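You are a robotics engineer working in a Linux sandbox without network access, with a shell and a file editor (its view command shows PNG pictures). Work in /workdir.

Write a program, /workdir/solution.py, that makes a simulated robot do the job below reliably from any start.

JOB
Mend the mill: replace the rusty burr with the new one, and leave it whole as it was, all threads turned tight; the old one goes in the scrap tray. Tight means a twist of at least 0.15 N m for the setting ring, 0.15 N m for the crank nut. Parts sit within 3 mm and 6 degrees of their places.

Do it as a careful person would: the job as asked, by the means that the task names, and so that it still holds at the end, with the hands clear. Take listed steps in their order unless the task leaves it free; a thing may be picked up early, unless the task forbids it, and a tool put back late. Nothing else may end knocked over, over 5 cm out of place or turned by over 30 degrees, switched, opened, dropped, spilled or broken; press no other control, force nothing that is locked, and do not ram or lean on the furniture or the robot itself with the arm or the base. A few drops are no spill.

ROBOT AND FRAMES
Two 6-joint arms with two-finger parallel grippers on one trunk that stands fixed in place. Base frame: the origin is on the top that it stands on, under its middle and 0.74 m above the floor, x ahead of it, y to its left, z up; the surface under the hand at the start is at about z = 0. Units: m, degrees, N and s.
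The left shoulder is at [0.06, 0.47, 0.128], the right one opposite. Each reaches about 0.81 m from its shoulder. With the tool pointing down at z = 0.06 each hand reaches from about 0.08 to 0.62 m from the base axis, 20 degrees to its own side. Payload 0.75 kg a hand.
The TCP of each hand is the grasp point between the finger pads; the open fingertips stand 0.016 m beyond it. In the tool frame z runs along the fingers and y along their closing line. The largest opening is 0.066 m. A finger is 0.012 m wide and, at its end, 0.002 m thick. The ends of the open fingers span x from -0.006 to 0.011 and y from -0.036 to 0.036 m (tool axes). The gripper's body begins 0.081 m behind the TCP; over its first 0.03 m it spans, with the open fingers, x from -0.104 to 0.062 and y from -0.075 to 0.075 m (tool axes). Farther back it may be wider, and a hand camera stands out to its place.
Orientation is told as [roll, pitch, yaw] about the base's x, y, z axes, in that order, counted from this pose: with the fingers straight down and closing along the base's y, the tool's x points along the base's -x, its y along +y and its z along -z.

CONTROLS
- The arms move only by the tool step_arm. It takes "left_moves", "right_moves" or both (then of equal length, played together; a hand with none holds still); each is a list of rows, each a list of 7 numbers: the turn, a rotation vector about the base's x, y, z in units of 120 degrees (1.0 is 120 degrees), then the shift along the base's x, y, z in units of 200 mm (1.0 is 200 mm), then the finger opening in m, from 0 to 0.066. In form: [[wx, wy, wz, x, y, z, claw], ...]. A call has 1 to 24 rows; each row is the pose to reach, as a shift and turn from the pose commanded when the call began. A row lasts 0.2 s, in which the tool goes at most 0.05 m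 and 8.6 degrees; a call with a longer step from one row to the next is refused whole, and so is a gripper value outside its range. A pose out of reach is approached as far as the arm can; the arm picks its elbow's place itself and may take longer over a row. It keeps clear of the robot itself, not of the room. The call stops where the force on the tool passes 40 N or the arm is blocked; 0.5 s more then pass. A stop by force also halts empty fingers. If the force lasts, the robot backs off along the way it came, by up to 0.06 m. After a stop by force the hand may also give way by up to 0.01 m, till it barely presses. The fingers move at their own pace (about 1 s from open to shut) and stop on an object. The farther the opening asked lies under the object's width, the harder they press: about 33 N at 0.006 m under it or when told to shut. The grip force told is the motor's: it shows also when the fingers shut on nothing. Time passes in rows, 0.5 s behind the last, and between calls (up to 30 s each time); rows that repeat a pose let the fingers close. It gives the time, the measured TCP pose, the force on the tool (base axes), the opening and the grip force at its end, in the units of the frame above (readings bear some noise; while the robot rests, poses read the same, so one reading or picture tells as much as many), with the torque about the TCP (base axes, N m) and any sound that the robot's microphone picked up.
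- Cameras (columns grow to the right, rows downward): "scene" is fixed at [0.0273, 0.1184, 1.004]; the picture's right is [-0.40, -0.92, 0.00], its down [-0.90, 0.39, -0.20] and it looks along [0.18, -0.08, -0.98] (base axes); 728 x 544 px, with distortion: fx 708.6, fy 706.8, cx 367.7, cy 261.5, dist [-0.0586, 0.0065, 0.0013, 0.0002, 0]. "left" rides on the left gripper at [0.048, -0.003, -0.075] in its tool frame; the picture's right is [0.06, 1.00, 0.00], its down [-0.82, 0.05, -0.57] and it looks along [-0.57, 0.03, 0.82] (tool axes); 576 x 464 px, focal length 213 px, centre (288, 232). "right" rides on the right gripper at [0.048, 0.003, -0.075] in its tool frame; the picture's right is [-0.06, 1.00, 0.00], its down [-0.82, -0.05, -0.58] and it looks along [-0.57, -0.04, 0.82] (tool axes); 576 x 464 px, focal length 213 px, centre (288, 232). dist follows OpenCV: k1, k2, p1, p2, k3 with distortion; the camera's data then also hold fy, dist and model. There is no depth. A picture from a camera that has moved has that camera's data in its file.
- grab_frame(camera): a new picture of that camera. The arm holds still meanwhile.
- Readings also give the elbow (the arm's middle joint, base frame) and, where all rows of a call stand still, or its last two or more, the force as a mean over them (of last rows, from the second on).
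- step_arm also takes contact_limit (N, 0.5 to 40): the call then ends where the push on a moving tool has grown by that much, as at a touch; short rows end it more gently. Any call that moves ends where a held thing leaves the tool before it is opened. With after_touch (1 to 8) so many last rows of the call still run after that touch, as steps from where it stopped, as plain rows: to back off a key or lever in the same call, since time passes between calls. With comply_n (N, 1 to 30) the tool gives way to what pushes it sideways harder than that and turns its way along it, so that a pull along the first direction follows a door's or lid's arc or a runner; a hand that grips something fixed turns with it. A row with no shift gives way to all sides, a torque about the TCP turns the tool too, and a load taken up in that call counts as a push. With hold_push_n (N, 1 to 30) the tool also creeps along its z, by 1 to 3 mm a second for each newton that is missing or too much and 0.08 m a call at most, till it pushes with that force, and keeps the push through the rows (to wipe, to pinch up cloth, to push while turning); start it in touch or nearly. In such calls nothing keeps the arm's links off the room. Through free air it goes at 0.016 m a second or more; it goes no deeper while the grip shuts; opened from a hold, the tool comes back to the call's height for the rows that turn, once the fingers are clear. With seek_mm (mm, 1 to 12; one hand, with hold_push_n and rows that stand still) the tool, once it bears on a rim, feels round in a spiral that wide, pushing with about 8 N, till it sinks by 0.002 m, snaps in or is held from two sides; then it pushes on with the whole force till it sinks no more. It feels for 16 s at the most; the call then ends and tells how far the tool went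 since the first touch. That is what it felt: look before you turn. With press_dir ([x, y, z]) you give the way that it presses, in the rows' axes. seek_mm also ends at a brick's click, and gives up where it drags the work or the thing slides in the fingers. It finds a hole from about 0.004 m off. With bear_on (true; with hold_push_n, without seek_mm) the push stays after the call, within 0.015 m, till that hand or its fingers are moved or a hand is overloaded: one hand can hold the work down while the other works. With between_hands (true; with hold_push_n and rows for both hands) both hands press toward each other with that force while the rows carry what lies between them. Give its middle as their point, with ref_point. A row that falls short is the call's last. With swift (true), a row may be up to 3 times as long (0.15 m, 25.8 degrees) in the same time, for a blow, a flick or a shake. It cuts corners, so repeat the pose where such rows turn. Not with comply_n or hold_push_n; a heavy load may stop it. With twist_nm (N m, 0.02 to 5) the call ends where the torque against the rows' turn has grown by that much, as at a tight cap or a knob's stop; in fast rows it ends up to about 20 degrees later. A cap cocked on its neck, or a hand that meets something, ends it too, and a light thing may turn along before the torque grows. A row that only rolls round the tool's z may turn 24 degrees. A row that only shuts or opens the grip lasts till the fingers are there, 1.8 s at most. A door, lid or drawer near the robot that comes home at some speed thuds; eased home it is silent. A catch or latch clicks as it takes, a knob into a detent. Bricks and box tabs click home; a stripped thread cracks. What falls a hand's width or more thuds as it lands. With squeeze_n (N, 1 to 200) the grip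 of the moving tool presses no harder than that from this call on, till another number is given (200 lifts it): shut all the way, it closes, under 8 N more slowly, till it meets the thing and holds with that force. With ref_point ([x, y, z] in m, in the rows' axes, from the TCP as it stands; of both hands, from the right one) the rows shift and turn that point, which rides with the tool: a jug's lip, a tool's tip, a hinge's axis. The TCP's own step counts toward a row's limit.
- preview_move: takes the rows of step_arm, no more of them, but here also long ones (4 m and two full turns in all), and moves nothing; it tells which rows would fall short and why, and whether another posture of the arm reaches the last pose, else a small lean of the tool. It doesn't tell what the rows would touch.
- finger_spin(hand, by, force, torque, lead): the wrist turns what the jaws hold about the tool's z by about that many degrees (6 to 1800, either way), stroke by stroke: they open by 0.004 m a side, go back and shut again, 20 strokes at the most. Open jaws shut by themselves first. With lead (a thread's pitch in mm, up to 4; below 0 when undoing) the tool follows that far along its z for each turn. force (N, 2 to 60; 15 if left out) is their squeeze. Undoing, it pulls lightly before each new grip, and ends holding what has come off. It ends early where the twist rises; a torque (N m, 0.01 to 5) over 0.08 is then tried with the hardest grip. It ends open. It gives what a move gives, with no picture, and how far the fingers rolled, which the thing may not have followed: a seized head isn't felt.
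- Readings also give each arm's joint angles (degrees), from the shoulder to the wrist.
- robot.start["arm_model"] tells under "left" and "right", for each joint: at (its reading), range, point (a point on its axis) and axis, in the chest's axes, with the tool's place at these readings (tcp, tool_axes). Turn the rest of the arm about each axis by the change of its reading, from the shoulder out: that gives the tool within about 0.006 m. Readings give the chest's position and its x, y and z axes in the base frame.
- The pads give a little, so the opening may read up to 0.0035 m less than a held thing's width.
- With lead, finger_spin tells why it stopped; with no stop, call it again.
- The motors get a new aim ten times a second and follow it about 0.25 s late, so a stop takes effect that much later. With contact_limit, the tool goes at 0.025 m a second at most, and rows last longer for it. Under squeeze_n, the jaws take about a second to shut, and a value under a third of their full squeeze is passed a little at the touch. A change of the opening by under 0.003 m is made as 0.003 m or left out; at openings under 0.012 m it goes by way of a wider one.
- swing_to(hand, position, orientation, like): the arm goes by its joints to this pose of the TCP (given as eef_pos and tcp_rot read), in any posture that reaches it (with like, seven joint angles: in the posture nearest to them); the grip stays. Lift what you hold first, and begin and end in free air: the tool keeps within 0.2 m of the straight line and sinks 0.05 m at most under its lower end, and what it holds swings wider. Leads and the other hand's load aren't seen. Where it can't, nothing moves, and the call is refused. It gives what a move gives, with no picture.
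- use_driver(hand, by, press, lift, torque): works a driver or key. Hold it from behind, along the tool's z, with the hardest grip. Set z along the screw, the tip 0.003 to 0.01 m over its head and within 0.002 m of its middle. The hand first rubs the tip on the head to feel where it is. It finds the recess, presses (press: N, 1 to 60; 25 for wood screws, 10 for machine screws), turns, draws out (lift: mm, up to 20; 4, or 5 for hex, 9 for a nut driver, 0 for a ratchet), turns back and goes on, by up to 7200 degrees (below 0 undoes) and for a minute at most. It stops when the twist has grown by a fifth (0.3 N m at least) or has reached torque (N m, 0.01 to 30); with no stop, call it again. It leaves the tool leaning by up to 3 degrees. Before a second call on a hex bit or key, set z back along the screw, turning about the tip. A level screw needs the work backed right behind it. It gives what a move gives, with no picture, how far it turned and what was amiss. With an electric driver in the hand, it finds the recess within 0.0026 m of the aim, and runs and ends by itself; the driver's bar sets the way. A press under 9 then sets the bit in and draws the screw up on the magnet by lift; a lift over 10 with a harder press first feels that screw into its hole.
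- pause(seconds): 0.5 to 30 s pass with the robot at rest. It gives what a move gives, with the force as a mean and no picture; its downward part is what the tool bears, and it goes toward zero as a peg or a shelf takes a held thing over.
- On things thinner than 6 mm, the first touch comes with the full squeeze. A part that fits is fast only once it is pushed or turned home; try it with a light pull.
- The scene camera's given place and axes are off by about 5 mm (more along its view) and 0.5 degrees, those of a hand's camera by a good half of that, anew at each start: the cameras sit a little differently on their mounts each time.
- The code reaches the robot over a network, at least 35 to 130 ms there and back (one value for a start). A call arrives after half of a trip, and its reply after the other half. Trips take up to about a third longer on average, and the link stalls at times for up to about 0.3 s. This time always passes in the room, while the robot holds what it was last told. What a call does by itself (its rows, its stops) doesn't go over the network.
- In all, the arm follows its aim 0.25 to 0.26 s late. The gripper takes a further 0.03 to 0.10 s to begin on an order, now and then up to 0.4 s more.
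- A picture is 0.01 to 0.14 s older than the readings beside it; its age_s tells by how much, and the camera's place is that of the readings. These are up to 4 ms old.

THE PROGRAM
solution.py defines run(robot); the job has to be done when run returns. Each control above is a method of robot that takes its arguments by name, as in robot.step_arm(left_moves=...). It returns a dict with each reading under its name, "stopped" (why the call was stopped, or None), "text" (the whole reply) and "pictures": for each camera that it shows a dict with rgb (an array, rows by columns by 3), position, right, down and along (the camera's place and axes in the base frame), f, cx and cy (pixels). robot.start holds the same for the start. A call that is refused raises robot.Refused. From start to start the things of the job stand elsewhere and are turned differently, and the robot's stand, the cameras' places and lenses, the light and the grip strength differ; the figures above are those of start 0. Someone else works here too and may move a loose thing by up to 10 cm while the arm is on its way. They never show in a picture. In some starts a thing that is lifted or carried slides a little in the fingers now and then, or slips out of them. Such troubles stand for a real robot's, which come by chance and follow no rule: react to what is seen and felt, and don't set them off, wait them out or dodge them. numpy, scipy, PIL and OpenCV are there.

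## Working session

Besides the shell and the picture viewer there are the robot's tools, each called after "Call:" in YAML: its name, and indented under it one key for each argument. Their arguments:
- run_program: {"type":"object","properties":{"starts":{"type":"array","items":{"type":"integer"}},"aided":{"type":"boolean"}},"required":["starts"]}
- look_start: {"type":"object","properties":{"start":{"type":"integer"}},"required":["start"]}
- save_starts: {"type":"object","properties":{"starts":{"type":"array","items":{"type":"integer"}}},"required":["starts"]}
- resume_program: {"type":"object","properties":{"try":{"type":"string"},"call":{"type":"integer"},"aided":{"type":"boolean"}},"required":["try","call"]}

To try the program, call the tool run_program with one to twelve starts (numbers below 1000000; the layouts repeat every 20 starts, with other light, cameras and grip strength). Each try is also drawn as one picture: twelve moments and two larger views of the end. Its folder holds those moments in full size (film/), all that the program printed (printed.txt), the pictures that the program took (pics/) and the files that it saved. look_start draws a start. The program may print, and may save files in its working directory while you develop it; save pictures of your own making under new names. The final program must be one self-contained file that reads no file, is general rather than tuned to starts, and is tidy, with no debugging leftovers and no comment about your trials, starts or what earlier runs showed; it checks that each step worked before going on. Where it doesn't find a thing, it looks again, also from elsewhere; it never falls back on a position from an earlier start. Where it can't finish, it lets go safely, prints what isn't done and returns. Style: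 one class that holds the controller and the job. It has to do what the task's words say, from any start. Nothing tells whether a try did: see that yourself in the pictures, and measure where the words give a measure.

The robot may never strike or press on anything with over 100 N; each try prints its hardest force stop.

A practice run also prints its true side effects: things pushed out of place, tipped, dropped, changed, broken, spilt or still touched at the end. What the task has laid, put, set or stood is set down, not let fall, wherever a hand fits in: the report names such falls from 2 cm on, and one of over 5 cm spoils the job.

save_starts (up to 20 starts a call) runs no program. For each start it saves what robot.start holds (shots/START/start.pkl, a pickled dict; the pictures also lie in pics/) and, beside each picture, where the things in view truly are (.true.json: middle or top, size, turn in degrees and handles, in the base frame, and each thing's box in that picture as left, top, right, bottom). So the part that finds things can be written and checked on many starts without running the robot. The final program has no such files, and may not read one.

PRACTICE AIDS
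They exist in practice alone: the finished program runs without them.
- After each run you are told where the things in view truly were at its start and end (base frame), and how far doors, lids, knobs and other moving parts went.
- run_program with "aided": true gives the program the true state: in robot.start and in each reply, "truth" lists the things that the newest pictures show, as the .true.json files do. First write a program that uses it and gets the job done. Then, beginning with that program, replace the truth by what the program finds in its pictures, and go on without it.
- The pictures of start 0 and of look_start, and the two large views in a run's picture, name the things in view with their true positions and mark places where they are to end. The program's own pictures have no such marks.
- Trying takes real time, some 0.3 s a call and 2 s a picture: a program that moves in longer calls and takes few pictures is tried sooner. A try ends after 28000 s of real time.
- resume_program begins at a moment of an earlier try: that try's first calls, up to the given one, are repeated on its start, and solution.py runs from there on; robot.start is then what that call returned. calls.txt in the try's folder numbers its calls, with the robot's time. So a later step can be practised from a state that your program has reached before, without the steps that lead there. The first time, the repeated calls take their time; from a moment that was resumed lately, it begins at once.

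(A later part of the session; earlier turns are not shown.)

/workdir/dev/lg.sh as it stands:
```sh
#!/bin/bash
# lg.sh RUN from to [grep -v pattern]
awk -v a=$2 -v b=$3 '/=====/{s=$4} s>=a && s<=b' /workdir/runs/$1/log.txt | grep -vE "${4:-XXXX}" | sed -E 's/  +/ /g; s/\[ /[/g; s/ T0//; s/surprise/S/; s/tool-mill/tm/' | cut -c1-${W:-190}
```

Call:
run_program:
  starts: [2,5,10,18]
  aided: true

```text
start 2: the program ran to its end; ended at 96 s after 85 calls; force stops 1, the hardest at 40 N; side effects: ml crank is still touched; ml nut is still touched; picture: runs/032_start2/film.png
truly, at the start (base frame, m): spice mill box middle [0.34, 0.001, 0.08], turned 111.0 degrees; new burr middle [0.268, -0.258, 0.029], turned 140.0 degrees; mill crank middle [0.326, 0.041, 0.157], turned 111.0 degrees; setting ring middle [0.34, 0.001, 0.132], turned 111.0 degrees; crank nut middle [0.34, 0.001, 0.161], turned 111.0 degrees; rusty burr middle [0.34, 0.001, 0.091], turned 111.0 degrees; scrap tray top [0.314, 0.158, 0.004], turned 89.0 degrees; scrap tray middle [0.314, 0.158, 0.012], turned 89.0 degrees; mill parts board middle [0.294, -0.275, 0.009], turned 84.0 degrees
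truly, at the end (base frame, m): spice mill box middle [0.32, -0.013, 0.094], turned 113.0 degrees; new burr middle [0.268, -0.258, 0.029], turned 140.0 degrees; mill crank middle [0.289, 0.014, 0.172], turned 112.0 degrees; setting ring middle [0.309, -0.021, 0.145], turned 112.0 degrees; crank nut middle [0.304, -0.025, 0.172], turned 112.0 degrees; rusty burr middle [0.318, -0.014, 0.105], turned 113.0 degrees; scrap tray top [0.314, 0.158, 0.004], turned 89.0 degrees; scrap tray middle [0.314, 0.158, 0.012], turned 89.0 degrees; mill parts board middle [0.294, -0.275, 0.009], turned 84.0 degrees
FAILED

start 5: the program ran to its end; ended at 147 s after 152 calls; force stops 0; side effects: none; picture: runs/032_start5/film.png
truly, at the start (base frame, m): spice mill box middle [0.252, 0.02, 0.08], turned 71.0 degrees; new burr middle [0.307, -0.28, 0.029], turned -79.0 degrees; mill crank middle [0.266, 0.06, 0.157], turned 71.0 degrees; setting ring middle [0.252, 0.02, 0.132], turned 71.0 degrees; crank nut middle [0.252, 0.02, 0.161], turned 71.0 degrees; rusty burr middle [0.252, 0.02, 0.091], turned 71.0 degrees; scrap tray top [0.321, 0.179, 0.004], turned 80.0 degrees; scrap tray middle [0.321, 0.179, 0.012], turned 80.0 degrees; mill parts board middle [0.306, -0.312, 0.009], turned 114.0 degrees
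truly, at the end (base frame, m): spice mill box middle [0.251, 0.017, 0.08], turned 70.0 degrees; new burr middle [0.307, -0.28, 0.029], turned -79.0 degrees; mill crank middle [0.265, 0.057, 0.157], turned 70.0 degrees; setting ring middle [0.251, 0.017, 0.132], turned 70.0 degrees; crank nut middle [0.251, 0.017, 0.161], turned 70.0 degrees; rusty burr middle [0.251, 0.017, 0.091], turned 70.0 degrees; scrap tray top [0.321, 0.179, 0.004], turned 80.0 degrees; scrap tray middle [0.321, 0.179, 0.012], turned 80.0 degrees; mill parts board middle [0.306, -0.312, 0.009], turned 114.0 degrees
FAILED

start 10: the program ran to its end; ended at 103 s after 96 calls; force stops 1, the hardest at 40 N; side effects: ml crank is still touched; ml nut is still touched; picture: runs/032_start10/film.png
truly, at the start (base frame, m): spice mill box middle [0.373, -0.006, 0.08], turned 110.0 degrees; new burr middle [0.322, -0.179, 0.029], turned -177.0 degrees; mill crank middle [0.359, 0.033, 0.157], turned 110.0 degrees; setting ring middle [0.373, -0.006, 0.132], turned 110.0 degrees; crank nut middle [0.373, -0.006, 0.161], turned 110.0 degrees; rusty burr middle [0.373, -0.006, 0.091], turned 110.0 degrees; scrap tray top [0.346, 0.182, 0.004], turned 126.0 degrees; scrap tray middle [0.346, 0.182, 0.012], turned 126.0 degrees; mill parts board middle [0.366, -0.291, 0.009], turned 77.0 degrees
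truly, at the end (base frame, m): spice mill box middle [0.345, -0.017, 0.093], turned 112.0 degrees; new burr middle [0.322, -0.179, 0.029], turned -177.0 degrees; mill crank middle [0.306, 0.013, 0.167], turned 112.0 degrees; setting ring middle [0.329, -0.023, 0.143], turned 112.0 degrees; crank nut middle [0.321, -0.026, 0.17], turned 112.0 degrees; rusty burr middle [0.342, -0.018, 0.104], turned 112.0 degrees; scrap tray top [0.346, 0.182, 0.004], turned 126.0 degrees; scrap tray middle [0.346, 0.182, 0.012], turned 126.0 degrees; mill parts board middle [0.366, -0.291, 0.009], turned 77.0 degrees
FAILED

start 18: the program ran to its end; ended at 146 s after 140 calls; force stops 0; side effects: ml nut is still touched; picture: runs/032_start18/film.png
truly, at the start (base frame, m): spice mill box middle [0.305, 0.003, 0.08], turned 120.0 degrees; new burr middle [0.279, -0.264, 0.029], turned -10.0 degrees; mill crank middle [0.284, 0.04, 0.157], turned 120.0 degrees; setting ring middle [0.305, 0.003, 0.132], turned 120.0 degrees; crank nut middle [0.305, 0.003, 0.161], turned 120.0 degrees; rusty burr middle [0.305, 0.003, 0.091], turned 120.0 degrees; scrap tray top [0.317, 0.186, 0.004], turned 105.0 degrees; scrap tray middle [0.317, 0.186, 0.012], turned 105.0 degrees; mill parts board middle [0.297, -0.297, 0.009], turned 84.0 degrees
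truly, at the end (base frame, m): spice mill box middle [0.296, -0.009, 0.103], turned 122.0 degrees; new burr middle [0.279, -0.264, 0.029], turned -10.0 degrees; mill crank middle [0.274, 0.021, 0.182], turned 118.0 degrees; setting ring middle [0.294, -0.014, 0.155], turned 118.0 degrees; crank nut middle [0.293, -0.016, 0.183], turned 118.0 degrees; rusty burr middle [0.295, -0.01, 0.114], turned 122.0 degrees; scrap tray top [0.317, 0.186, 0.004], turned 105.0 degrees; scrap tray middle [0.317, 0.186, 0.012], turned 105.0 degrees; mill parts board middle [0.297, -0.297, 0.009], turned 84.0 degrees
FAILED
```

```bash
cd /workdir; for s in 2 18 5; do W=220 dev/lg.sh 032_start$s 1 1 "^ *File|^    " ; done | cut -c1-220
```

```text
 32 52.7 ===== 1 bring the mill into reach
 35 58.3 mill r q0.84 at [338.5 3.2 -0.1] y110.8 t0.1 err [-1.5 2.2 -0.1] ey-0.2 S 1.55
 40 64.1 mill r q0.79 at [339.1 3.6 0.6] y110.7 t0.0 err [-0.9 2.6 0.6] ey-0.3 S 2.9
 48 72.6 settle 8 [-0.8 0.0 9.5] -> [0.2 -1.0 -0.5] rot 0.4
 49 73.8 grip tm [1.0 -0.6 164.4] roll 80 F [3.9, 6.8, 4.4] Tz -0.03 w 0.0211 g 32.7 goal 169.0
 54 78.0 mill r q0.79 at [339.2 3.6 0.2] y110.5 t0.1 err [-0.8 2.6 0.2] ey-0.5 S 1.91
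 57 81.4 settle 3 [0.3 -0.0 3.4] -> [0.3 0.1 0.3] rot 0.1
 58 82.7 grip tm [0.5 0.3 169.6] roll 80 F [3.4, 4.8, 0.5] Tz 0.0 w 0.0228 g 32.8 goal 169.0
 60 83.6 haul mill [340.0 1.0 0.0] y111 tilt 0 tm [-1.1 -0.7 169.6] roll 80 F [7.9, 15.4, 3.5] Tz -0.03 w 0.0228 g 32.6 lead [0.03, -2.03, -0.01, 0.06, -0.36, -0.13] miss [-0.01, -0.01, 0.01, -0.01, 0.62, 0.13]
 62 84.6 haul mill [339.0 0.0 0.0] y110 tilt 1 tm [-3.1 -3.2 170.7] roll 80 F [9.4, 16.5, 2.6] Tz 0.04 w 0.0228 g 32.8 lead [0.03, -2.04, -0.0, 0.05, 0.01, -0.06] miss [0.05, 0.07, 0.06, -0.07, 0.8, 0.22]
 64 85.5 haul mill [337.0 -2.0 0.0] y110 tilt 3 tm [-6.3 -6.6 172.2] roll 80 F [9.6, 15.9, 3.4] Tz 0.04 w 0.0228 g 32.6 lead [0.05, -1.99, 0.03, 0.01, 0.49, 0.08] miss [-0.0, -0.11, 0.68, -0.04, 0.04, 0.36]
 66 86.5 haul mill [336.0 -4.0 -1.0] y110 tilt 5 tm [-9.4 -10.7 173.7] roll 80 F [8.8, 15.4, 5.1] Tz 0.1 w 0.0228 g 33.5 lead [0.05, -2.06, 0.44, -0.01, 0.52, 0.29] miss [0.02, 0.27, 0.31, -0.04, 0.04, 0.44]
 68 87.4 haul mill [335.0 -6.0 -1.0] y110 tilt 6 tm [-11.8 -13.4 174.7] roll 80 F [9.1, 15.4, 7.0] Tz 0.1 w 0.0228 g 32.9 lead [0.06, -1.89, 0.63, -0.04, 0.54, 0.55] miss [0.01, 0.24, 0.55, -0.02, -0.09, 0.1]
 70 88.4 haul mill [333.0 -8.0 -1.0] y110 tilt 8 tm [-15.4 -17.1 175.9] roll 80 F [8.4, 14.9, 8.8] Tz 0.05 w 0.0228 g 32.6 lead [0.07, -1.75, 0.95, -0.05, 0.49, 0.61] miss [-0.02, 0.8, -0.19, -0.08, 0.3, -0.08]
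 72 89.4 haul mill [332.0 -8.0 -1.0] y111 tilt 9 tm [-17.2 -18.7 176.5] roll 80 F [9.4, 17.2, 11.3] Tz 0.06 w 0.0228 g 33.1 lead [0.05, -1.27, 0.84, -0.09, 0.67, 0.56] miss [-0.05, 0.73, 0.03, -0.01, 0.54, -0.04]
 74 90.4 haul mill [330.0 -10.0 -2.0] y111 tilt 10 tm [-20.3 -21.7 177.7] roll 80 F [8.1, 15.6, 13.3] Tz 0.09 w 0.0228 g 32.5 lead [0.02, -0.83, 0.85, -0.1, 0.99, 0.54] miss [-0.13, 0.77, 0.2, 0.09, 0.31, 0.07]
 76 91.3 haul mill [329.0 -11.0 -2.0] y111 tilt 11 tm [-22.8 -24.3 179.0] roll 80 F [8.1, 16.0, 16.7] Tz 0.13 w 0.023 g 32.8 lead [-0.06, -0.37, 0.97, -0.05, 1.17, 0.58] miss [-0.18, 0.67, 0.63, 0.18, -0.04, 0.12]
 78 92.3 haul mill [326.0 -13.0 -2.0] y111 tilt 13 tm [-25.7 -27.6 179.6] roll 80 F [7.5, 13.8, 19.7] Tz 0.1 w 0.023 g 32.5 lead [-0.16, 0.04, 1.35, 0.06, 1.15, 0.65] miss [-0.1, 1.04, 0.13, -0.08, 0.35, 0.14]
 80 93.3 haul mill [322.0 -13.0 -2.0] y112 tilt 14 tm [-34.0 -27.3 177.9] roll 80 F [7.6, 18.5, 25.5] Tz 0.07 w 0.0221 g 32.8 lead [-0.22, 0.66, 1.43, 0.01, 1.36, 0.74] miss [-0.81, 0.68, 0.42, -0.13, -0.01, -0.3]
 82 94.3 haul mill [321.0 -13.0 -2.0] y113 tilt 15 tm [-35.4 -28.2 178.2] roll 80 F [7.3, 21.2, 28.5] Tz 0.18 w 0.0221 g 32.8 lead [-0.71, 1.07, 1.68, -0.06, 1.36, 0.56] miss [-0.72, 0.4, 0.94, -0.38, 0.11, -0.14]
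 !! 83 step_arm stopped in row 1 (right hand): the force on the tool passed its limit at 40 N (the readings are from after the stop); the commanded pose is now the measured one ["right joints allow a turn about the tool'
Traceback (most recent call last):
RuntimeError: the right arm stopped: stopped in row 1 (right hand): the force on the tool passed its limit at 40 N (the readings are from after the stop); the commanded pose is now the measured one
 32 53.6 ===== 1 bring the mill into reach
 35 58.9 mill r q0.89 at [310.8 1.0 0.1] y119.6 t0.0 err [5.8 -2.0 0.1] ey-0.4 S 0.09
 40 64.8 mill r q0.82 at [310.7 0.8 0.2] y119.6 t0.1 err [5.7 -2.2 0.2] ey-0.4 S 3.17
 46 71.5 settle 6 [-0.8 1.5 -0.0] -> [-0.1 0.0 0.3] rot 0.1
 47 72.7 grip tm [-0.5 0.0 169.9] roll 87 F [0.7, 1.0, 0.3] Tz -0.03 w 0.023 g 33.2 goal 169.0
 49 73.6 haul mill [305.0 3.0 0.0] y120 tilt 0 tm [-1.3 -0.3 170.0] roll 87 F [6.6, 14.5, 5.2] Tz 0.02 w 0.023 g 33.2 lead [0.04, -1.36, -0.77, 0.11, 0.14, -0.17] miss [-0.01, -0.33, 0.61, -0.07, 0.32, 0.1]
 51 74.5 haul mill [303.0 2.0 0.0] y120 tilt 2 tm [-4.4 -1.9 171.4] roll 87 F [7.8, 16.9, 3.1] Tz 0.03 w 0.023 g 32.9 lead [0.04, -1.56, -0.4, 0.07, 0.33, -0.11] miss [-0.21, -0.14, 0.52, -0.05, 0.62, 0.13]
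 53 75.5 haul mill [302.0 0.0 0.0] y120 tilt 3 tm [-6.9 -6.4 173.6] roll 87 F [8.2, 16.9, 4.6] Tz 0.03 w 0.023 g 32.8 lead [-0.09, -1.64, -0.09, 0.04, 0.7, -0.03] miss [-0.15, 0.04, 0.64, -0.16, 0.12, 0.29]
 55 76.5 haul mill [301.0 -2.0 -1.0] y120 tilt 4 tm [-9.1 -9.9 175.4] roll 87 F [7.8, 17.6, 6.9] Tz 0.11 w 0.023 g 32.7 lead [-0.18, -1.61, 0.3, -0.05, 0.77, 0.15] miss [-0.16, 0.35, 0.45, -0.14, 0.21, 0.31]
 57 77.5 haul mill [299.0 -4.0 -1.0] y120 tilt 6 tm [-11.3 -13.6 177.1] roll 87 F [7.6, 17.4, 9.2] Tz 0.08 w 0.023 g 33.6 lead [-0.28, -1.4, 0.57, -0.14, 0.9, 0.33] miss [-0.2, 0.59, 0.36, -0.04, 0.16, 0.4]
 59 78.5 haul mill [298.0 -6.0 -1.0] y120 tilt 7 tm [-13.2 -17.3 178.3] roll 87 F [6.6, 16.8, 12.1] Tz 0.1 w 0.0232 g 33.4 lead [-0.4, -1.05, 0.78, -0.16, 0.99, 0.58] miss [-0.18, 0.63, 0.54, -0.04, -0.15, 0.14]
 61 79.5 haul mill [297.0 -7.0 -1.0] y120 tilt 8 tm [-15.0 -20.2 179.0] roll 87 F [4.2, 12.8, 13.7] Tz 0.08 w 0.0232 g 33.3 lead [-0.5, -0.68, 1.11, -0.18, 0.9, 0.66] miss [-0.18, 0.93, 0.15, -0.01, 0.33, 0.06]
 63 80.5 haul mill [296.0 -9.0 -2.0] y120 tilt 10 tm [-17.3 -23.8 179.5] roll 87 F [5.0, 15.5, 20.0] Tz 0.09 w 0.0232 g 33.1 lead [-0.61, -0.12, 1.2, -0.19, 1.1, 0.69] miss [-0.19, 0.93, 0.27, -0.02, 0.02, -0.13]
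 65 81.5 haul mill [296.0 -10.0 -2.0] y120 tilt 10 tm [-17.8 -24.2 179.5] roll 87 F [1.8, 9.8, 20.8] Tz 0.05 w 0.0232 g 33.1 lead [-0.73, 0.44, 1.36, -0.2, 1.11, 0.61] miss [-0.18, 1.18, -0.14, -0.11, 0.29, -0.13]
 67 82.5 haul mill [296.0 -10.0 -2.0] y120 tilt 10 tm [-17.8 -23.9 179.5] roll 87 F [2.9, 11.7, 25.7] Tz 0.11 w 0.0232 g 32.7 lead [-0.84, 1.15, 1.27, -0.27, 1.29, 0.54] miss [-0.2, 1.11, -0.03, -0.11, 0.25, -0.14]
 71 86.2 mill r q0.90 at [308.9 -1.1 0.2] y119.4 t0.1 err [5.9 -2.1 0.2] ey0.4 S 39.05
 75 93.2 mill r q0.89 at [307.2 -0.1 -0.4] y119.6 t0.0 err [4.2 -1.1 -0.4] ey0.6 S 0.89
 80 99.5 mill r q0.80 at [307.3 -0.2 0.3] y119.8 t0.1 err [4.3 -1.2 0.3] ey0.8 S 2.27
 82 102.0 settle 2 [-0.3 -0.1 1.9] -> [-0.1 -0.1 -1.0] rot 0.1
 83 103.5 grip tm [-0.0 0.1 170.2] roll -88 F [-4.1, -6.2, 0.0] Tz -0.01 w 0.023 g 32.5 goal 169.0
 85 104.3 haul mill [303.0 1.0 0.0] y119 tilt 0 tm [-0.1 -0.0 170.0] roll -87 F [6.7, 12.6, 8.7] Tz 0.04 w 0.023 g 33.1 lead [-0.14, -0.56, -0.53, 0.02, -0.03, 0.24] miss [-0.05, -0.64, 1.1, 0.08, 0.04, -0.22]
 87 105.3 haul mill [301.0 1.0 0.0] y120 tilt 1 tm [-2.5 -1.5 170.8] roll -87 F [7.2, 16.8, 8.0] Tz -0.02 w 0.023 g 32.7 lead [-0.17, -0.94, 0.14, 0.07, -0.01, 0.1] miss [-0.21, -0.41, 0.82, 0.06, 0.69, -0.26]
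 89 106.3 haul mill [299.0 -1.0 0.0] y121 tilt 3 tm [-6.2 -5.4 172.6] roll -87 F [6.4, 15.9, 6.3] Tz -0.02 w 0.023 g 32.6 lead [-0.29, -1.19, 0.63, 0.1, 0.41, -0.05] miss [-0.28, -0.15, 0.73, -0.24, 0.41, 0.16]
 91 107.3 haul mill [297.0 -4.0 -1.0] y121 tilt 5 tm [-9.9 -11.4 174.6] roll -87 F [6.0, 16.8, 10.7] Tz 0.0 w 0.023 g 33.1 lead [-0.46, -1.28, 1.07, -0.04, 0.66, 0.04] miss [-0.31, 0.54, -0.09, -0.33, 0.33, 0.15]
 93 108.4 haul mill [296.0 -6.0 -1.0] y121 tilt 6 tm [-11.7 -15.3 175.9] roll -87 F [6.6, 17.4, 11.9] Tz 0.0 w 0.023 g 33.2 lead [-0.65, -0.96, 1.01, -0.24, 0.86, 0.13] miss [-0.31, 0.94, -0.53, -0.34, 0.67, 0.18]
 95 109.3 haul mill [295.0 -8.0 -1.0] y122 tilt 7 tm [-13.3 -18.3 176.7] roll -87 F [4.5, 17.5, 15.2] Tz 0.03 w 0.023 g 32.5 lead [-0.83, -0.39, 0.69, -0.44, 1.26, 0.24] miss [-0.33, 0.52, 0.35, -0.32, -0.08, 0.06]
 97 110.3 haul mill [294.0 -10.0 -1.0] y122 tilt 9 tm [-14.1 -22.5 177.7] roll -87 F [4.3, 16.6, 18.4] Tz 0.04 w 0.023 g 33.0 lead [-1.03, -0.08, 0.9, -0.64, 1.21, 0.28] miss [-0.36, 0.61, 0.41, 0.08, -0.2, -0.02]
 99 111.3 haul mill [294.0 -11.0 -1.0] y122 tilt 9 tm [-14.4 -23.5 177.8] roll -87 F [0.1, 8.9, 17.9] Tz 0.02 w 0.023 g 33.4 lead [-1.25, 0.29, 1.15, -0.59, 1.09, 0.27] miss [-0.34, 0.97, -0.18, 0.07, 0.12, -0.09]
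 101 112.3 haul mill [295.0 -11.0 -1.0] y122 tilt 9 tm [-13.5 -23.9 177.7] roll -87 F [1.3, 13.0, 21.1] Tz 0.0 w 0.023 g 33.4 lead [-1.45, 0.87, 1.04, -0.55, 1.16, 0.21] miss [-0.23, 0.95, -0.17, 0.07, 0.13, -0.08]
 105 116.1 mill r q0.91 at [302.7 -0.1 0.2] y121.4 t0.0 err [3.7 -1.1 0.2] ey0.4 S 32.13
 109 123.1 mill r q0.88 at [303.7 -1.1 -0.3] y121.1 t0.0 err [4.7 -2.1 -0.3] ey0.1 S 0.6
 114 128.8 mill r q0.83 at [303.8 -1.1 0.4] y121.4 t0.1 err [4.8 -2.1 0.4] ey0.4 S 2.03
 115 130.2 settle 1 [-0.8 0.6 1.5] -> [-0.4 0.3 -0.1] rot 0.2
 116 131.4 grip tm [0.0 0.2 169.0] roll -81 F [2.3, 5.3, 0.0] Tz -0.03 w 0.0227 g 32.8 goal 169.0
 118 132.3 haul mill [298.0 1.0 0.0] y121 tilt 0 tm [-1.0 -0.7 169.2] roll -82 F [7.0, 14.6, 2.3] Tz 0.0 w 0.0227 g 32.8 lead [-0.09, -1.88, -0.15, -0.05, -0.25, -0.17] miss [-0.12, -0.13, 0.26, 0.03, 0.38, -0.1]
 120 133.3 haul mill [297.0 0.0 0.0] y121 tilt 1 tm [-3.2 -2.4 170.4] roll -82 F [5.4, 15.5, 0.3] Tz -0.03 w 0.0227 g 32.8 lead [-0.16, -1.96, -0.0, -0.03, -0.02, -0.23] miss [-0.31, 0.19, -0.08, 0.04, 1.0, -0.06]
 122 134.2 haul mill [295.0 -2.0 0.0] y122 tilt 3 tm [-6.5 -5.9 172.3] roll -82 F [6.4, 16.5, 4.4] Tz 0.0 w 0.023 g 33.0 lead [-0.35, -1.84, -0.05, -0.01, 0.58, -0.26] miss [-0.4, 0.33, 0.04, -0.24, 0.6, 0.03]
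 124 135.2 haul mill [294.0 -4.0 -1.0] y122 tilt 4 tm [-8.3 -9.5 173.5] roll -82 F [5.5, 15.8, 5.7] Tz 0.0 w 0.023 g 32.7 lead [-0.59, -1.64, -0.02, -0.15, 0.94, -0.24] miss [-0.42, 0.24, 0.44, -0.31, 0.07, 0.32]
 126 136.2 haul mill [293.0 -6.0 -1.0] y123 tilt 6 tm [-10.1 -13.9 174.9] roll -82 F [5.2, 16.0, 8.2] Tz 0.02 w 0.023 g 32.5 lead [-0.84, -1.5, 0.24, -0.34, 0.98, -0.05] miss [-0.48, 0.6, 0.09, -0.21, 0.08, 0.19]
 128 137.2 haul mill [293.0 -8.0 -1.0] y122 tilt 7 tm [-9.6 -17.9 175.8] roll -82 F [5.4, 15.9, 11.1] Tz 0.06 w 0.023 g 32.9 lead [-1.13, -1.14, 0.3, -0.46, 1.03, 0.06] miss [-0.31, 0.75, 0.02, -0.14, 0.21, 0.19]
 130 138.2 haul mill [293.0 -10.0 -1.0] y122 tilt 8 tm [-9.8 -21.3 176.8] roll -82 F [4.0, 15.0, 13.4] Tz 0.0 w 0.023 g 32.8 lead [-1.31, -0.69, 0.31, -0.54, 1.16, 0.18] miss [-0.24, 0.67, 0.35, -0.04, -0.01, -0.03]
 132 139.2 haul mill [295.0 -12.0 -1.0] y122 tilt 9 tm [-6.9 -25.0 176.9] roll -82 F [-0.2, 5.9, 12.2] Tz 0.0 w 0.0224 g 33.2 lead [-1.46, -0.29, 0.52, -0.57, 1.15, 0.16] miss [0.22, 0.79, 0.17, 0.02, -0.35, -0.06]
 134 140.2 haul mill [295.0 -12.0 -1.0] y122 tilt 8 tm [-6.6 -24.9 176.7] roll -82 F [1.0, 7.1, 16.8] Tz 0.0 w 0.0224 g 33.0 lead [-1.33, 0.19, 0.62, -0.55, 0.94, 0.13] miss [0.21, 0.84, 0.05, 0.11, -0.16, -0.16]
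 138 143.7 mill r q0.31 at [306.1 -21.5 0.9] y122.1 t0.2 err [10.1 -12.5 -14.1] ey0.1 T5 S 18.95
 138 143.7 mill r q0.33 at [304.7 -19.9 -0.8] y121.8 t0.2 err [8.7 -10.9 -15.8] ey-0.2 T5 S 10.53
Traceback (most recent call last):
RuntimeError: the mill is not where it was
 32 52.1 ===== 1 bring the mill into reach
 35 57.9 mill r q0.86 at [249.1 24.8 0.2] y71.6 t0.1 err [-2.9 4.8 0.2] ey0.6 S 4.44
 40 63.2 mill r q0.82 at [249.9 25.3 0.1] y71.6 t0.2 err [-2.1 5.3 0.1] ey0.6 S 5.48
 48 71.5 settle 8 [0.4 0.0 1.0] -> [0.9 -0.5 -1.4] rot 0.2
 49 72.7 grip tm [1.0 -1.0 164.4] roll -82 F [-0.2, -0.8, 0.5] Tz -0.03 w 0.0217 g 31.6 goal 169.0
 54 76.5 mill r q0.87 at [249.1 23.8 0.3] y71.2 t0.1 err [-1.9 5.8 0.3] ey0.2 S 3.81
 58 80.7 settle 4 [0.6 2.3 5.3] -> [0.4 0.2 -0.4] rot 0.2
 59 81.9 grip tm [0.3 -0.1 168.7] roll -82 F [2.0, 8.8, 0.7] Tz -0.02 w 0.023 g 33.2 goal 169.0
 61 82.7 haul mill [251.0 18.0 0.0] y71 tilt 0 tm [-0.1 -1.4 169.3] roll -82 F [6.3, 14.9, 2.8] Tz -0.02 w 0.023 g 33.0 lead [-0.02, -1.9, -0.62, 0.4, 0.24, -0.16] miss [-0.03, -0.13, 0.35, -0.07, 0.27, -0.09]
 63 83.5 haul mill [251.0 16.0 0.0] y71 tilt 2 tm [-1.2 -4.5 170.5] roll -82 F [4.0, 13.3, 2.2] Tz 0.06 w 0.023 g 32.9 lead [-0.04, -1.97, -0.41, 0.36, 0.4, -0.21] miss [-0.1, 0.27, -0.12, -0.03, 0.76, -0.03]
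 65 84.4 haul mill [250.0 14.0 0.0] y71 tilt 3 tm [-2.7 -8.4 172.1] roll -82 F [5.3, 15.9, 4.0] Tz 0.02 w 0.023 g 33.6 lead [-0.1, -1.81, -0.48, 0.34, 0.86, -0.23] miss [-0.1, 0.15, 0.38, -0.19, 0.09, 0.32]
 67 85.3 haul mill [249.0 12.0 0.0] y71 tilt 4 tm [-3.6 -12.1 173.1] roll -82 F [5.7, 15.1, 4.5] Tz 0.03 w 0.023 g 32.9 lead [-0.16, -1.72, -0.25, 0.22, 0.92, -0.03] miss [-0.13, 0.26, 0.41, -0.19, -0.03, 0.36]
 69 86.2 haul mill [249.0 11.0 0.0] y71 tilt 5 tm [-4.9 -14.7 174.1] roll -82 F [5.2, 15.8, 6.7] Tz 0.02 w 0.023 g 33.5 lead [-0.23, -1.56, -0.01, 0.11, 0.9, 0.18] miss [-0.22, 0.19, 0.71, -0.21, -0.17, 0.23]
 71 87.1 haul mill [248.0 9.0 -1.0] y71 tilt 7 tm [-6.0 -19.1 174.8] roll -82 F [3.5, 12.9, 8.7] Tz 0.04 w 0.023 g 33.5 lead [-0.36, -1.45, 0.42, -0.02, 0.8, 0.32] miss [-0.22, 0.5, 0.33, -0.22, -0.09, 0.17]
 73 87.9 haul mill [247.0 7.0 -1.0] y71 tilt 8 tm [-7.5 -22.5 175.4] roll -82 F [3.2, 12.0, 11.0] Tz 0.08 w 0.023 g 33.8 lead [-0.5, -1.15, 0.61, -0.15, 0.75, 0.42] miss [-0.32, 1.04, -0.47, -0.19, 0.67, 0.0]
 75 88.8 haul mill [247.0 6.0 -1.0] y71 tilt 9 tm [-7.6 -23.9 175.6] roll -82 F [-0.5, 2.9, 6.4] Tz 0.05 w 0.023 g 33.1 lead [-0.69, -0.53, 0.33, -0.27, 1.15, 0.42] miss [-0.26, 1.02, -0.39, -0.23, 0.21, 0.07]
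 77 89.7 haul mill [247.0 7.0 -1.0] y71 tilt 8 tm [-7.7 -23.0 175.4] roll -82 F [-1.2, 4.2, 9.6] Tz 0.06 w 0.023 g 32.9 lead [-0.84, 0.08, 0.1, -0.41, 1.28, 0.46] miss [-0.32, 0.62, 0.24, -0.21, -0.23, -0.07]
 81 92.5 mill r q0.88 at [248.2 23.3 0.1] y71.1 t0.1 err [-2.8 5.3 0.1] ey0.1 S 27.19
 85 98.3 mill r q0.89 at [249.0 22.7 -0.3] y71.1 t0.1 err [-2.0 4.7 -0.3] ey0.1 S 2.08
 90 103.7 mill r q0.84 at [249.3 23.2 0.2] y71.1 t0.1 err [-1.7 5.2 0.2] ey0.1 S 2.58
 98 111.8 settle 8 [-0.5 0.1 2.9] -> [-0.3 -0.3 1.5] rot 0.1
 99 113.2 grip tm [-0.2 0.1 170.5] roll -82 F [2.5, 2.3, 1.0] Tz -0.04 w 0.023 g 33.2 goal 169.0
 101 114.2 haul mill [251.0 18.0 0.0] y71 tilt 0 tm [-0.3 -0.4 170.8] roll -82 F [3.5, 12.1, 4.0] Tz -0.01 w 0.023 g 32.9 lead [-0.08, -1.04, -0.94, 0.2, 0.38, 0.05] miss [-0.03, -0.65, 1.21, -0.06, -0.17, -0.07]
 103 115.1 haul mill [250.0 16.0 0.0] y71 tilt 2 tm [-1.6 -4.7 172.2] roll -82 F [6.2, 14.7, 4.2] Tz 0.04 w 0.023 g 32.9 lead [-0.1, -1.43, -0.21, 0.16, 0.28, 0.01] miss [-0.08, -0.0, 0.33, -0.03, 0.48, -0.01]
 105 116.0 haul mill [250.0 14.0 0.0] y71 tilt 3 tm [-3.1 -8.6 173.8] roll -82 F [6.4, 14.9, 4.9] Tz 0.05 w 0.023 g 33.2 lead [-0.14, -1.43, -0.01, 0.14, 0.57, 0.01] miss [-0.15, 0.07, 0.52, -0.03, 0.24, -0.02]
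 107 116.8 haul mill [249.0 11.0 0.0] y71 tilt 5 tm [-4.9 -13.2 175.1] roll -82 F [5.1, 15.4, 7.9] Tz 0.07 w 0.023 g 32.8 lead [-0.23, -1.39, 0.3, 0.13, 0.71, -0.01] miss [-0.18, 0.35, 0.28, -0.14, 0.19, -0.03]
 109 117.7 haul mill [248.0 9.0 -1.0] y71 tilt 6 tm [-6.0 -17.0 175.8] roll -82 F [4.3, 14.9, 9.0] Tz 0.03 w 0.023 g 32.6 lead [-0.34, -1.18, 0.47, 0.04, 0.83, -0.02] miss [-0.22, 0.28, 0.53, -0.13, -0.08, -0.01]
 111 118.6 haul mill [248.0 7.0 -1.0] y71 tilt 8 tm [-7.3 -21.4 176.7] roll -82 F [4.4, 14.0, 11.3] Tz 0.02 w 0.0232 g 33.1 lead [-0.47, -1.01, 0.79, -0.03, 0.78, -0.02] miss [-0.23, 0.82, -0.19, -0.19, 0.51, 0.01]
 113 119.5 haul mill [247.0 7.0 -1.0] y71 tilt 8 tm [-7.6 -22.1 176.5] roll -82 F [1.0, 7.5, 10.5] Tz 0.04 w 0.0232 g 33.3 lead [-0.61, -0.52, 0.67, -0.14, 1.08, -0.02] miss [-0.25, 0.78, -0.16, -0.14, 0.23, -0.01]
 115 120.4 haul mill [247.0 7.0 -1.0] y71 tilt 8 tm [-7.7 -22.4 176.5] roll -82 F [-0.5, 4.0, 11.9] Tz 0.04 w 0.0232 g 33.0 lead [-0.76, -0.05, 0.58, -0.23, 1.22, -0.03] miss [-0.24, 0.38, 0.5, -0.17, -0.56, -0.07]
 119 123.2 mill r q0.90 at [248.8 22.9 0.3] y70.9 t0.1 err [-2.2 4.9 0.3] ey-0.1 S 28.02
 123 128.9 mill r q0.87 at [249.0 21.9 -0.4] y70.9 t0.1 err [-2.0 3.9 -0.4] ey-0.1 S 2.79
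 128 134.5 mill r q0.85 at [249.2 22.5 0.0] y71.0 t0.1 err [-1.8 4.5 0.0] ey-0.0 S 1.21
 129 135.7 settle 1 [0.5 0.6 3.6] -> [0.1 0.1 1.3] rot 0.1
 130 136.7 grip tm [0.1 0.7 170.4] roll -83 F [1.1, 4.9, 4.1] Tz -0.02 w 0.023 g 32.7 goal 169.0
 132 137.5 haul mill [251.0 17.0 0.0] y71 tilt 0 tm [-0.3 0.1 169.9] roll -83 F [4.6, 13.1, 6.8] Tz 0.04 w 0.023 g 32.5 lead [-0.01, -1.18, -0.07, 0.08, -0.15, -0.08] miss [-0.05, -0.4, 0.61, -0.06, 0.29, 0.08]
 134 138.3 haul mill [251.0 16.0 0.0] y71 tilt 1 tm [-1.3 -2.6 170.6] roll -83 F [5.9, 14.3, 6.0] Tz 0.04 w 0.023 g 32.9 lead [-0.04, -1.42, 0.29, 0.04, 0.03, -0.03] miss [-0.1, -0.34, 0.64, -0.11, 0.52, 0.16]
 136 139.3 haul mill [250.0 13.0 0.0] y71 tilt 3 tm [-3.2 -8.3 172.5] roll -83 F [5.5, 15.8, 7.1] Tz 0.05 w 0.023 g 33.2 lead [-0.1, -1.62, 0.67, -0.02, 0.34, 0.07] miss [-0.13, 0.3, -0.11, -0.11, 0.64, 0.26]
 138 140.1 haul mill [249.0 11.0 0.0] y71 tilt 5 tm [-4.7 -12.3 173.1] roll -83 F [4.6, 15.0, 7.2] Tz 0.08 w 0.023 g 32.4 lead [-0.17, -1.44, 0.61, -0.09, 0.72, 0.23] miss [-0.2, 0.13, 0.29, -0.08, 0.11, 0.15]
 140 141.0 haul mill [248.0 9.0 -1.0] y71 tilt 6 tm [-6.2 -17.1 174.7] roll -83 F [5.2, 14.6, 9.4] Tz 0.1 w 0.023 g 32.9 lead [-0.29, -1.36, 0.78, -0.14, 0.79, 0.31] miss [-0.27, 0.56, -0.14, 0.0, 0.24, 0.13]
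 142 142.1 haul mill [247.0 7.0 -1.0] y70 tilt 8 tm [-7.4 -21.2 175.4] roll -83 F [3.9, 12.3, 10.8] Tz 0.06 w 0.023 g 32.9 lead [-0.45, -1.02, 0.7, -0.13, 0.93, 0.39] miss [-0.29, 0.77, -0.34, -0.01, 0.32, 0.05]
 144 143.0 haul mill [247.0 6.0 -1.0] y70 tilt 8 tm [-7.6 -21.7 175.6] roll -83 F [0.5, 3.9, 5.5] Tz 0.1 w 0.023 g 32.9 lead [-0.63, -0.56, 0.5, -0.14, 1.13, 0.42] miss [-0.22, 0.7, -0.19, -0.19, 0.02, 0.01]
 146 144.0 haul mill [247.0 6.0 -1.0] y70 tilt 8 tm [-7.5 -21.4 175.5] roll -83 F [0.8, 5.7, 10.7] Tz 0.08 w 0.023 g 33.1 lead [-0.76, -0.14, 0.38, -0.25, 1.14, 0.43] miss [-0.23, 0.43, 0.24, -0.16, -0.34, 0.02]
 150 146.8 mill r q0.90 at [249.2 22.5 0.2] y70.8 t0.1 err [-1.8 5.5 0.2] ey0.8 S 26.8
Traceback (most recent call last):
RuntimeError: the mill does not slide
```

View /workdir/runs/032_start18/film.png

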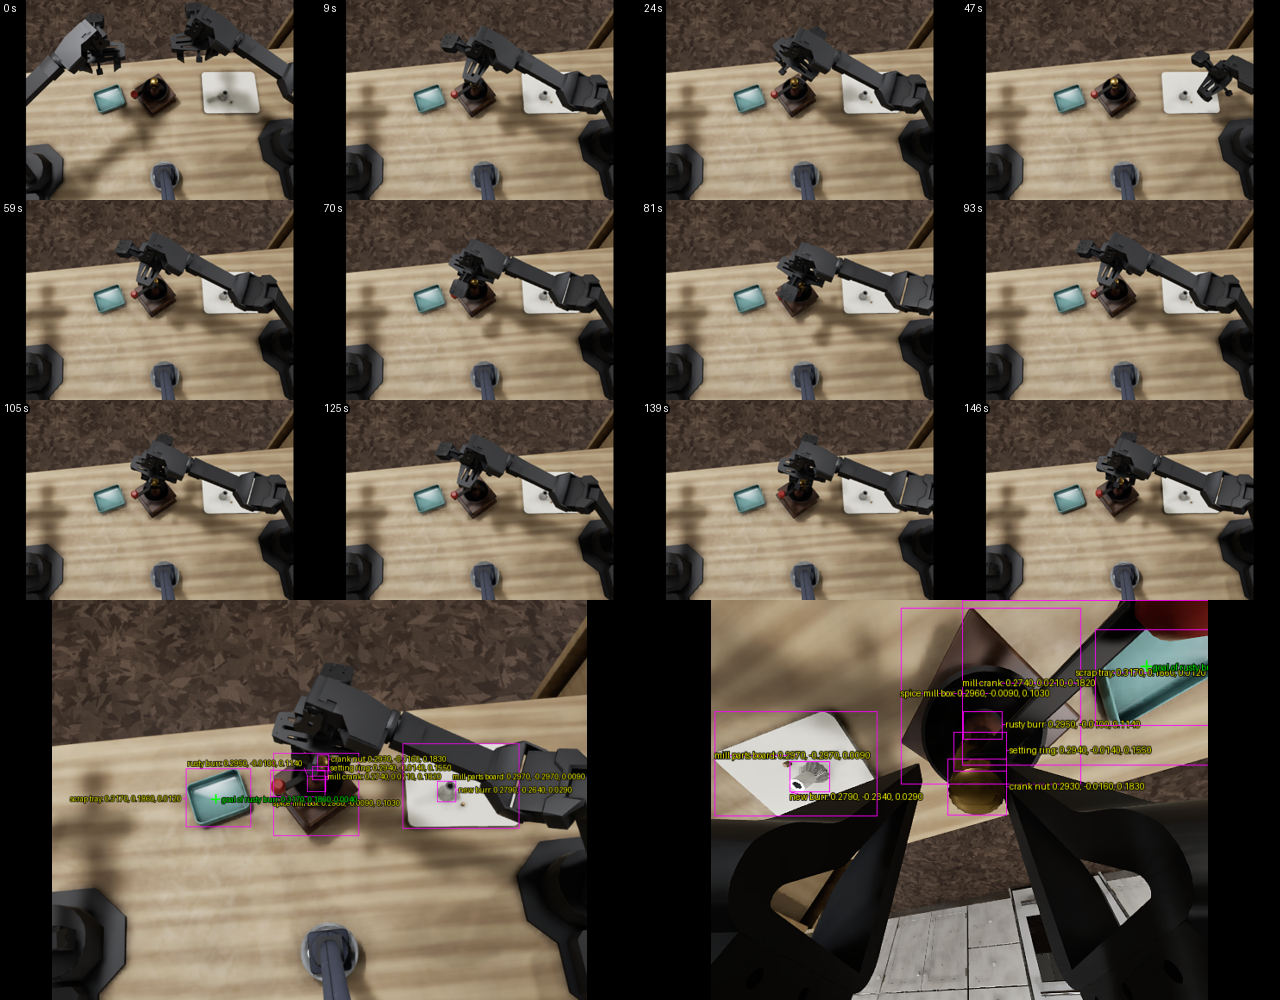

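```bash
cd /workdir; cat runs/032_start18/printed.txt | head -20; ls runs/032_start18/pics | tail -4; tail -8 runs/032_start18/calls.txt
```

```text
FAILED
159_scene.json
159_scene.png
160_right.json
160_right.png
133 140.2 s step_arm
134 140.3 s grab_frame
135 141.2 s step_arm
136 142.6 s step_arm
137 143.7 s step_arm
138 143.8 s grab_frame
139 146.0 s grab_frame
140 146.1 s grab_frame
```

```bash
cd /workdir; ls -d runs/*_start{2,4,5,10,18} | sort | tr '\n' ' '; echo; for d in $(ls -d runs/0[12]*_start{2,4,5,10,18} | sort); do [ -f $d/log.txt ] && echo "$d: $(grep -c . $d/log.txt) last: $(grep '=====' $d/log.txt | tail -1 | cut -c1-70) | $(grep -E 'Error|Trouble' $d/log.txt | cut -c1-80 | head -3 | tr '\n' ';')"; done
```

```text
runs/003_start4 runs/021_start10 runs/022_start10 runs/024_start10 runs/029_start10 runs/029_start2 runs/029_start4 runs/030_start2 runs/031_start10 runs/031_start18 runs/031_start2 runs/031_start5 runs/032_start10 runs/032_start18 runs/032_start2 runs/032_start5 
runs/021_start10: 96 last:  169  229.3 ===== 2 take off the crank |     raise RuntimeError('the mill is not where it was');RuntimeError: the mill is not where it was;
runs/022_start10: 42 last:  | 
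runs/024_start10: 359 last:  692  910.8 ===== 12 screw the nut tight |     raise RuntimeError(f'the {name} is not between the fingers');RuntimeError: the nut is not between the fingers;
runs/029_start10: 606 last: 1041 1304.5 ===== 14 leave the mill in its place | Trouble: the mill does not stay where it is put;
runs/029_start2: 556 last: 1038 1331.0 ===== 14 leave the mill in its place | Trouble: the mill does not stay where it is put;Trouble: the mill does not stay where it is put;
runs/029_start4: 534 last:  999 1248.0 ===== 14 leave the mill in its place | Trouble: the mill does not stay where it is put;Trouble: the mill does not stay where it is put;ls: cannot access 'runs/0[12]*_start5': No such file or directory
ls: cannot access 'runs/0[12]*_start18': No such file or directory
```

```bash
cd /workdir; grep -E "grip|=====|Error|sits|crank r" runs/024_start10/log.txt | sed -E 's/  +/ /g; s/\[ /[/g' | cut -c1-170 | head -70; grep " mill r" runs/024_start10/log.txt | awk 'NR%6==0' | sed -E 's/  +/ /g; s/\[ /[/g' | cut -c1-100
```

```text
 0 0.0 ===== 0 find the things
 25 38.3 ===== 1 take off the nut
 42 59.4 grip tool-mill [-0.5 0.5 166.5] roll -119 F [2.5, 5.4, 0.3] Tz -0.02 w 0.0223 g 29.4 goal 169.0
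 57 79.3 grip tool-mill [-1.4 0.5 170.8] roll -119 F [4.4, 5.2, 1.1] Tz 0.0 w 0.0232 g 22.4 goal 169.6
 74 101.5 grip tool-mill [-0.4 0.4 166.4] roll -119 F [-3.1, -7.4, -4.1] Tz -0.02 w 0.022 g 22.6 goal 170.2
 81 108.7 grip tool-mill [-0.8 0.6 170.2] roll -119 F [4.2, 6.8, 1.9] Tz -0.04 w 0.0232 g 23.0 goal 170.2
 92 124.5 grip tool-mill [-0.7 -0.1 171.8] roll -119 F [-8.0, -10.5, -0.2] Tz -0.03 w 0.0229 g 23.5 goal 170.9
 109 146.6 grip tool-mill [-1.4 0.6 173.8] roll -119 F [-0.4, 0.5, -0.2] Tz -0.02 w 0.0232 g 22.7 goal 171.5
 126 168.7 grip tool-mill [-1.3 1.0 172.4] roll -119 F [5.6, 9.3, 3.5] Tz -0.02 w 0.0232 g 23.6 goal 172.1
 136 183.5 grip tool-mill [-1.0 0.1 173.6] roll -119 F [-6.8, -8.7, -5.3] Tz -0.03 w 0.0232 g 22.5 goal 172.7
 149 201.4 grip tool-mill [-1.3 0.1 174.0] roll -119 F [-3.6, -3.4, -2.2] Tz -0.02 w 0.0232 g 22.8 goal 173.3
 171 230.2 ===== 2 take off the crank
 175 237.8 crank r q0.58 at [377.8 -6.1 137.1] y120.9 t4.1 err [2.1 -1.1 7.1] ey-0.1 T5
 192 256.8 held crank r q0.40 at [378.3 -7.0 170.2] y119.3 t1.4 err [2.9 -1.3 6.2] ey0.3 T5 change [0.6 -0.2 -0.8 -0.1 1.2 -1.7]
 196 262.8 held crank r q0.44 at [294.3 -359.6 71.7] y25.5 t1.2 err [1.4 -0.9 4.7] ey0.5 T4 change [0.1 -0.0 -0.8 0.1 1.1 -0.1]
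 203 270.1 held crank r q0.46 at [293.5 -361.6 75.6] y25.3 t0.3 err [1.5 -0.8 2.6] ey0.3 T3 change [0.1 -0.0 -0.2 0.0 0.3 0.1]
 209 276.9 there crank r q0.61 at [295.0 -358.3 8.0] y25.4 t0.0 err [1.1 -0.5 0.0] ey0.4 T0 scores [0.61]
 210 278.0 ===== 3 take off the ring
 228 301.8 grip tool-mill [-0.7 -0.4 142.6] roll -132 F [2.9, 5.3, 10.0] Tz 0.05 w 0.0295 g 29.2 goal 143.0
 244 322.9 grip tool-mill [-0.8 0.2 144.5] roll -132 F [-4.1, -6.1, 0.3] Tz -0.02 w 0.0288 g 22.4 goal 144.2
 261 345.7 grip tool-mill [-0.5 0.4 144.5] roll -132 F [-2.5, -3.9, -0.3] Tz -0.02 w 0.0295 g 22.8 goal 145.4
 273 362.8 grip tool-mill [-0.8 0.6 147.8] roll -132 F [4.9, 6.4, 0.1] Tz -0.05 w 0.0295 g 22.2 goal 146.6
 290 386.4 there crank r q0.62 at [295.0 -358.3 8.0] y25.4 t0.0 err [1.1 -0.5 0.0] ey0.4 T0 scores [0.0, 0.62]
 297 394.5 ===== 4 take off the spring
 320 423.9 there crank r q0.58 at [295.0 -358.3 8.0] y25.4 t0.0 err [1.1 -0.5 0.0] ey0.4 T0 scores [0.29, 0.58]
 327 432.2 ===== 5 take off the rusty burr
 373 497.1 ===== 6 put on the new burr
 411 548.3 ===== 7 put on the spring
 455 607.8 ===== 8 put on the ring
 499 665.5 ===== 9 screw the ring tight
 510 678.4 grip tool-mill [-0.4 0.4 148.9] roll 163 F [-0.3, -1.0, 0.3] Tz 0.03 w 0.0295 g 22.4 goal 147.5
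 527 701.2 grip tool-mill [1.6 1.7 146.7] roll 163 F [-0.8, -1.9, -1.9] Tz -0.01 w 0.0291 g 22.8 goal 146.2
 541 721.0 grip tool-mill [-0.2 0.1 146.7] roll 163 F [5.4, 8.0, 0.9] Tz 0.04 w 0.0295 g 22.9 goal 144.8
 558 743.5 grip tool-mill [-0.1 0.7 143.1] roll 163 F [-1.6, -2.8, -2.4] Tz -0.01 w 0.0288 g 22.5 goal 143.5
 585 771.1 grip tool-mill [-0.5 0.3 145.5] roll 63 F [-1.9, -3.1, 1.1] Tz -0.02 w 0.0291 g 28.9 goal 143.0
 591 777.5 ===== 10 put on the crank
 596 788.4 inspect crank r q0.64 at [295.8 -359.2 5.9] y25.0 t2.2 err [1.9 -1.5 -2.1] ey0.0 T0
 598 794.1 inspect crank r q0.65 at [297.0 -358.2 6.5] y25.4 t1.2 err [3.0 -0.4 -1.5] ey0.4 T0
 598 794.1 inspected crank r q0.76 at [296.5 -358.4 7.3] y25.2 t1.5 err [2.6 -0.6 -0.7] ey0.2 T0
 614 811.8 held crank r q0.55 at [295.6 -356.3 93.2] y24.2 t0.4 err [4.0 -0.2 -1.8] ey0.2 T1 change [0.9 -0.0 -0.3 0.1 1.0 -0.9]
 617 817.9 held crank r q0.68 at [377.1 2.0 184.0] y119.2 t1.5 err [1.7 2.7 -1.0] ey0.2 T2 change [1.3 -0.0 0.4 0.1 0.4 -0.0]
 631 832.1 held crank r q0.66 at [376.8 -0.5 169.6] y119.1 t0.7 err [1.5 2.3 -1.4] ey0.1 T1 change [-0.4 -0.1 0.6 0.1 0.5 0.1]
 636 837.5 held crank r q0.68 at [378.2 0.4 170.6] y118.7 t0.5 err [1.8 2.1 -0.4] ey-0.3 T1 change [-0.1 0.0 0.1 0.1 0.2 -0.1]
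 652 855.6 ===== 11 put on the nut
 692 910.8 ===== 12 screw the nut tight
 706 926.6 grip tool-mill [0.5 0.5 180.1] roll 163 F [-0.4, -0.9, -0.3] Tz -0.02 w 0.0236 g 22.6 goal 173.8
 720 940.4 grip tool-mill [0.4 0.8 177.5] roll 163 F [3.9, 4.6, 1.0] Tz 0.06 w 0.0232 g 22.7 goal 173.8
 734 954.4 grip tool-mill [0.1 0.6 180.7] roll 163 F [4.5, 7.3, 1.9] Tz 0.02 w 0.0232 g 22.6 goal 173.8
 self.grip_thread(hand, name, left, ROLL_LIMIT, SQUEEZE[name])
 File "solution.py", line 1058, in grip_thread
 raise RuntimeError(f'the {name} is not between the fingers')
RuntimeError: the nut is not between the fingers
 16 27.9 mill r q0.90 at [376.1 -8.5 0.6] y110.8 t0.3 err [3.1 -2.5 0.6] ey0.8 T0 surprise 8.13
 65 91.5 mill r q0.76 at [374.5 -6.5 -0.3] y114.0 t0.1 err [2.5 -1.5 -0.3] ey0.0 T0 surprise 1.63
 144 195.5 mill r q0.81 at [378.6 -6.2 0.2] y117.0 t0.0 err [2.6 -0.2 0.2] ey-0.0 T0 surprise 0.41
 214 285.1 mill r q0.91 at [378.0 -6.2 0.3] y116.9 t0.1 err [2.0 -0.2 0.3] ey-0.1 T0 surprise 4.59
 285 377.3 mill r q0.97 at [379.0 -5.3 -0.4] y117.0 t0.1 err [3.0 0.7 -0.4] ey-0.0 T0 surprise 1.84
 482 647.0 mill r q0.85 at [378.9 -5.6 0.1] y117.1 t0.1 err [2.9 0.4 0.1] ey0.1 T0 surprise 2.31
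 617 817.9 mill r q0.68 at [377.0 0.8 -0.3] y119.0 t0.0 err [3.0 -0.2 -0.3] ey0.0 T0 surprise 0.49
 725 944.3 mill r q0.90 at [377.2 0.9 -0.2] y119.1 t0.0 err [3.2 -0.1 -0.2] ey0.1 T0 surprise 0.41
```

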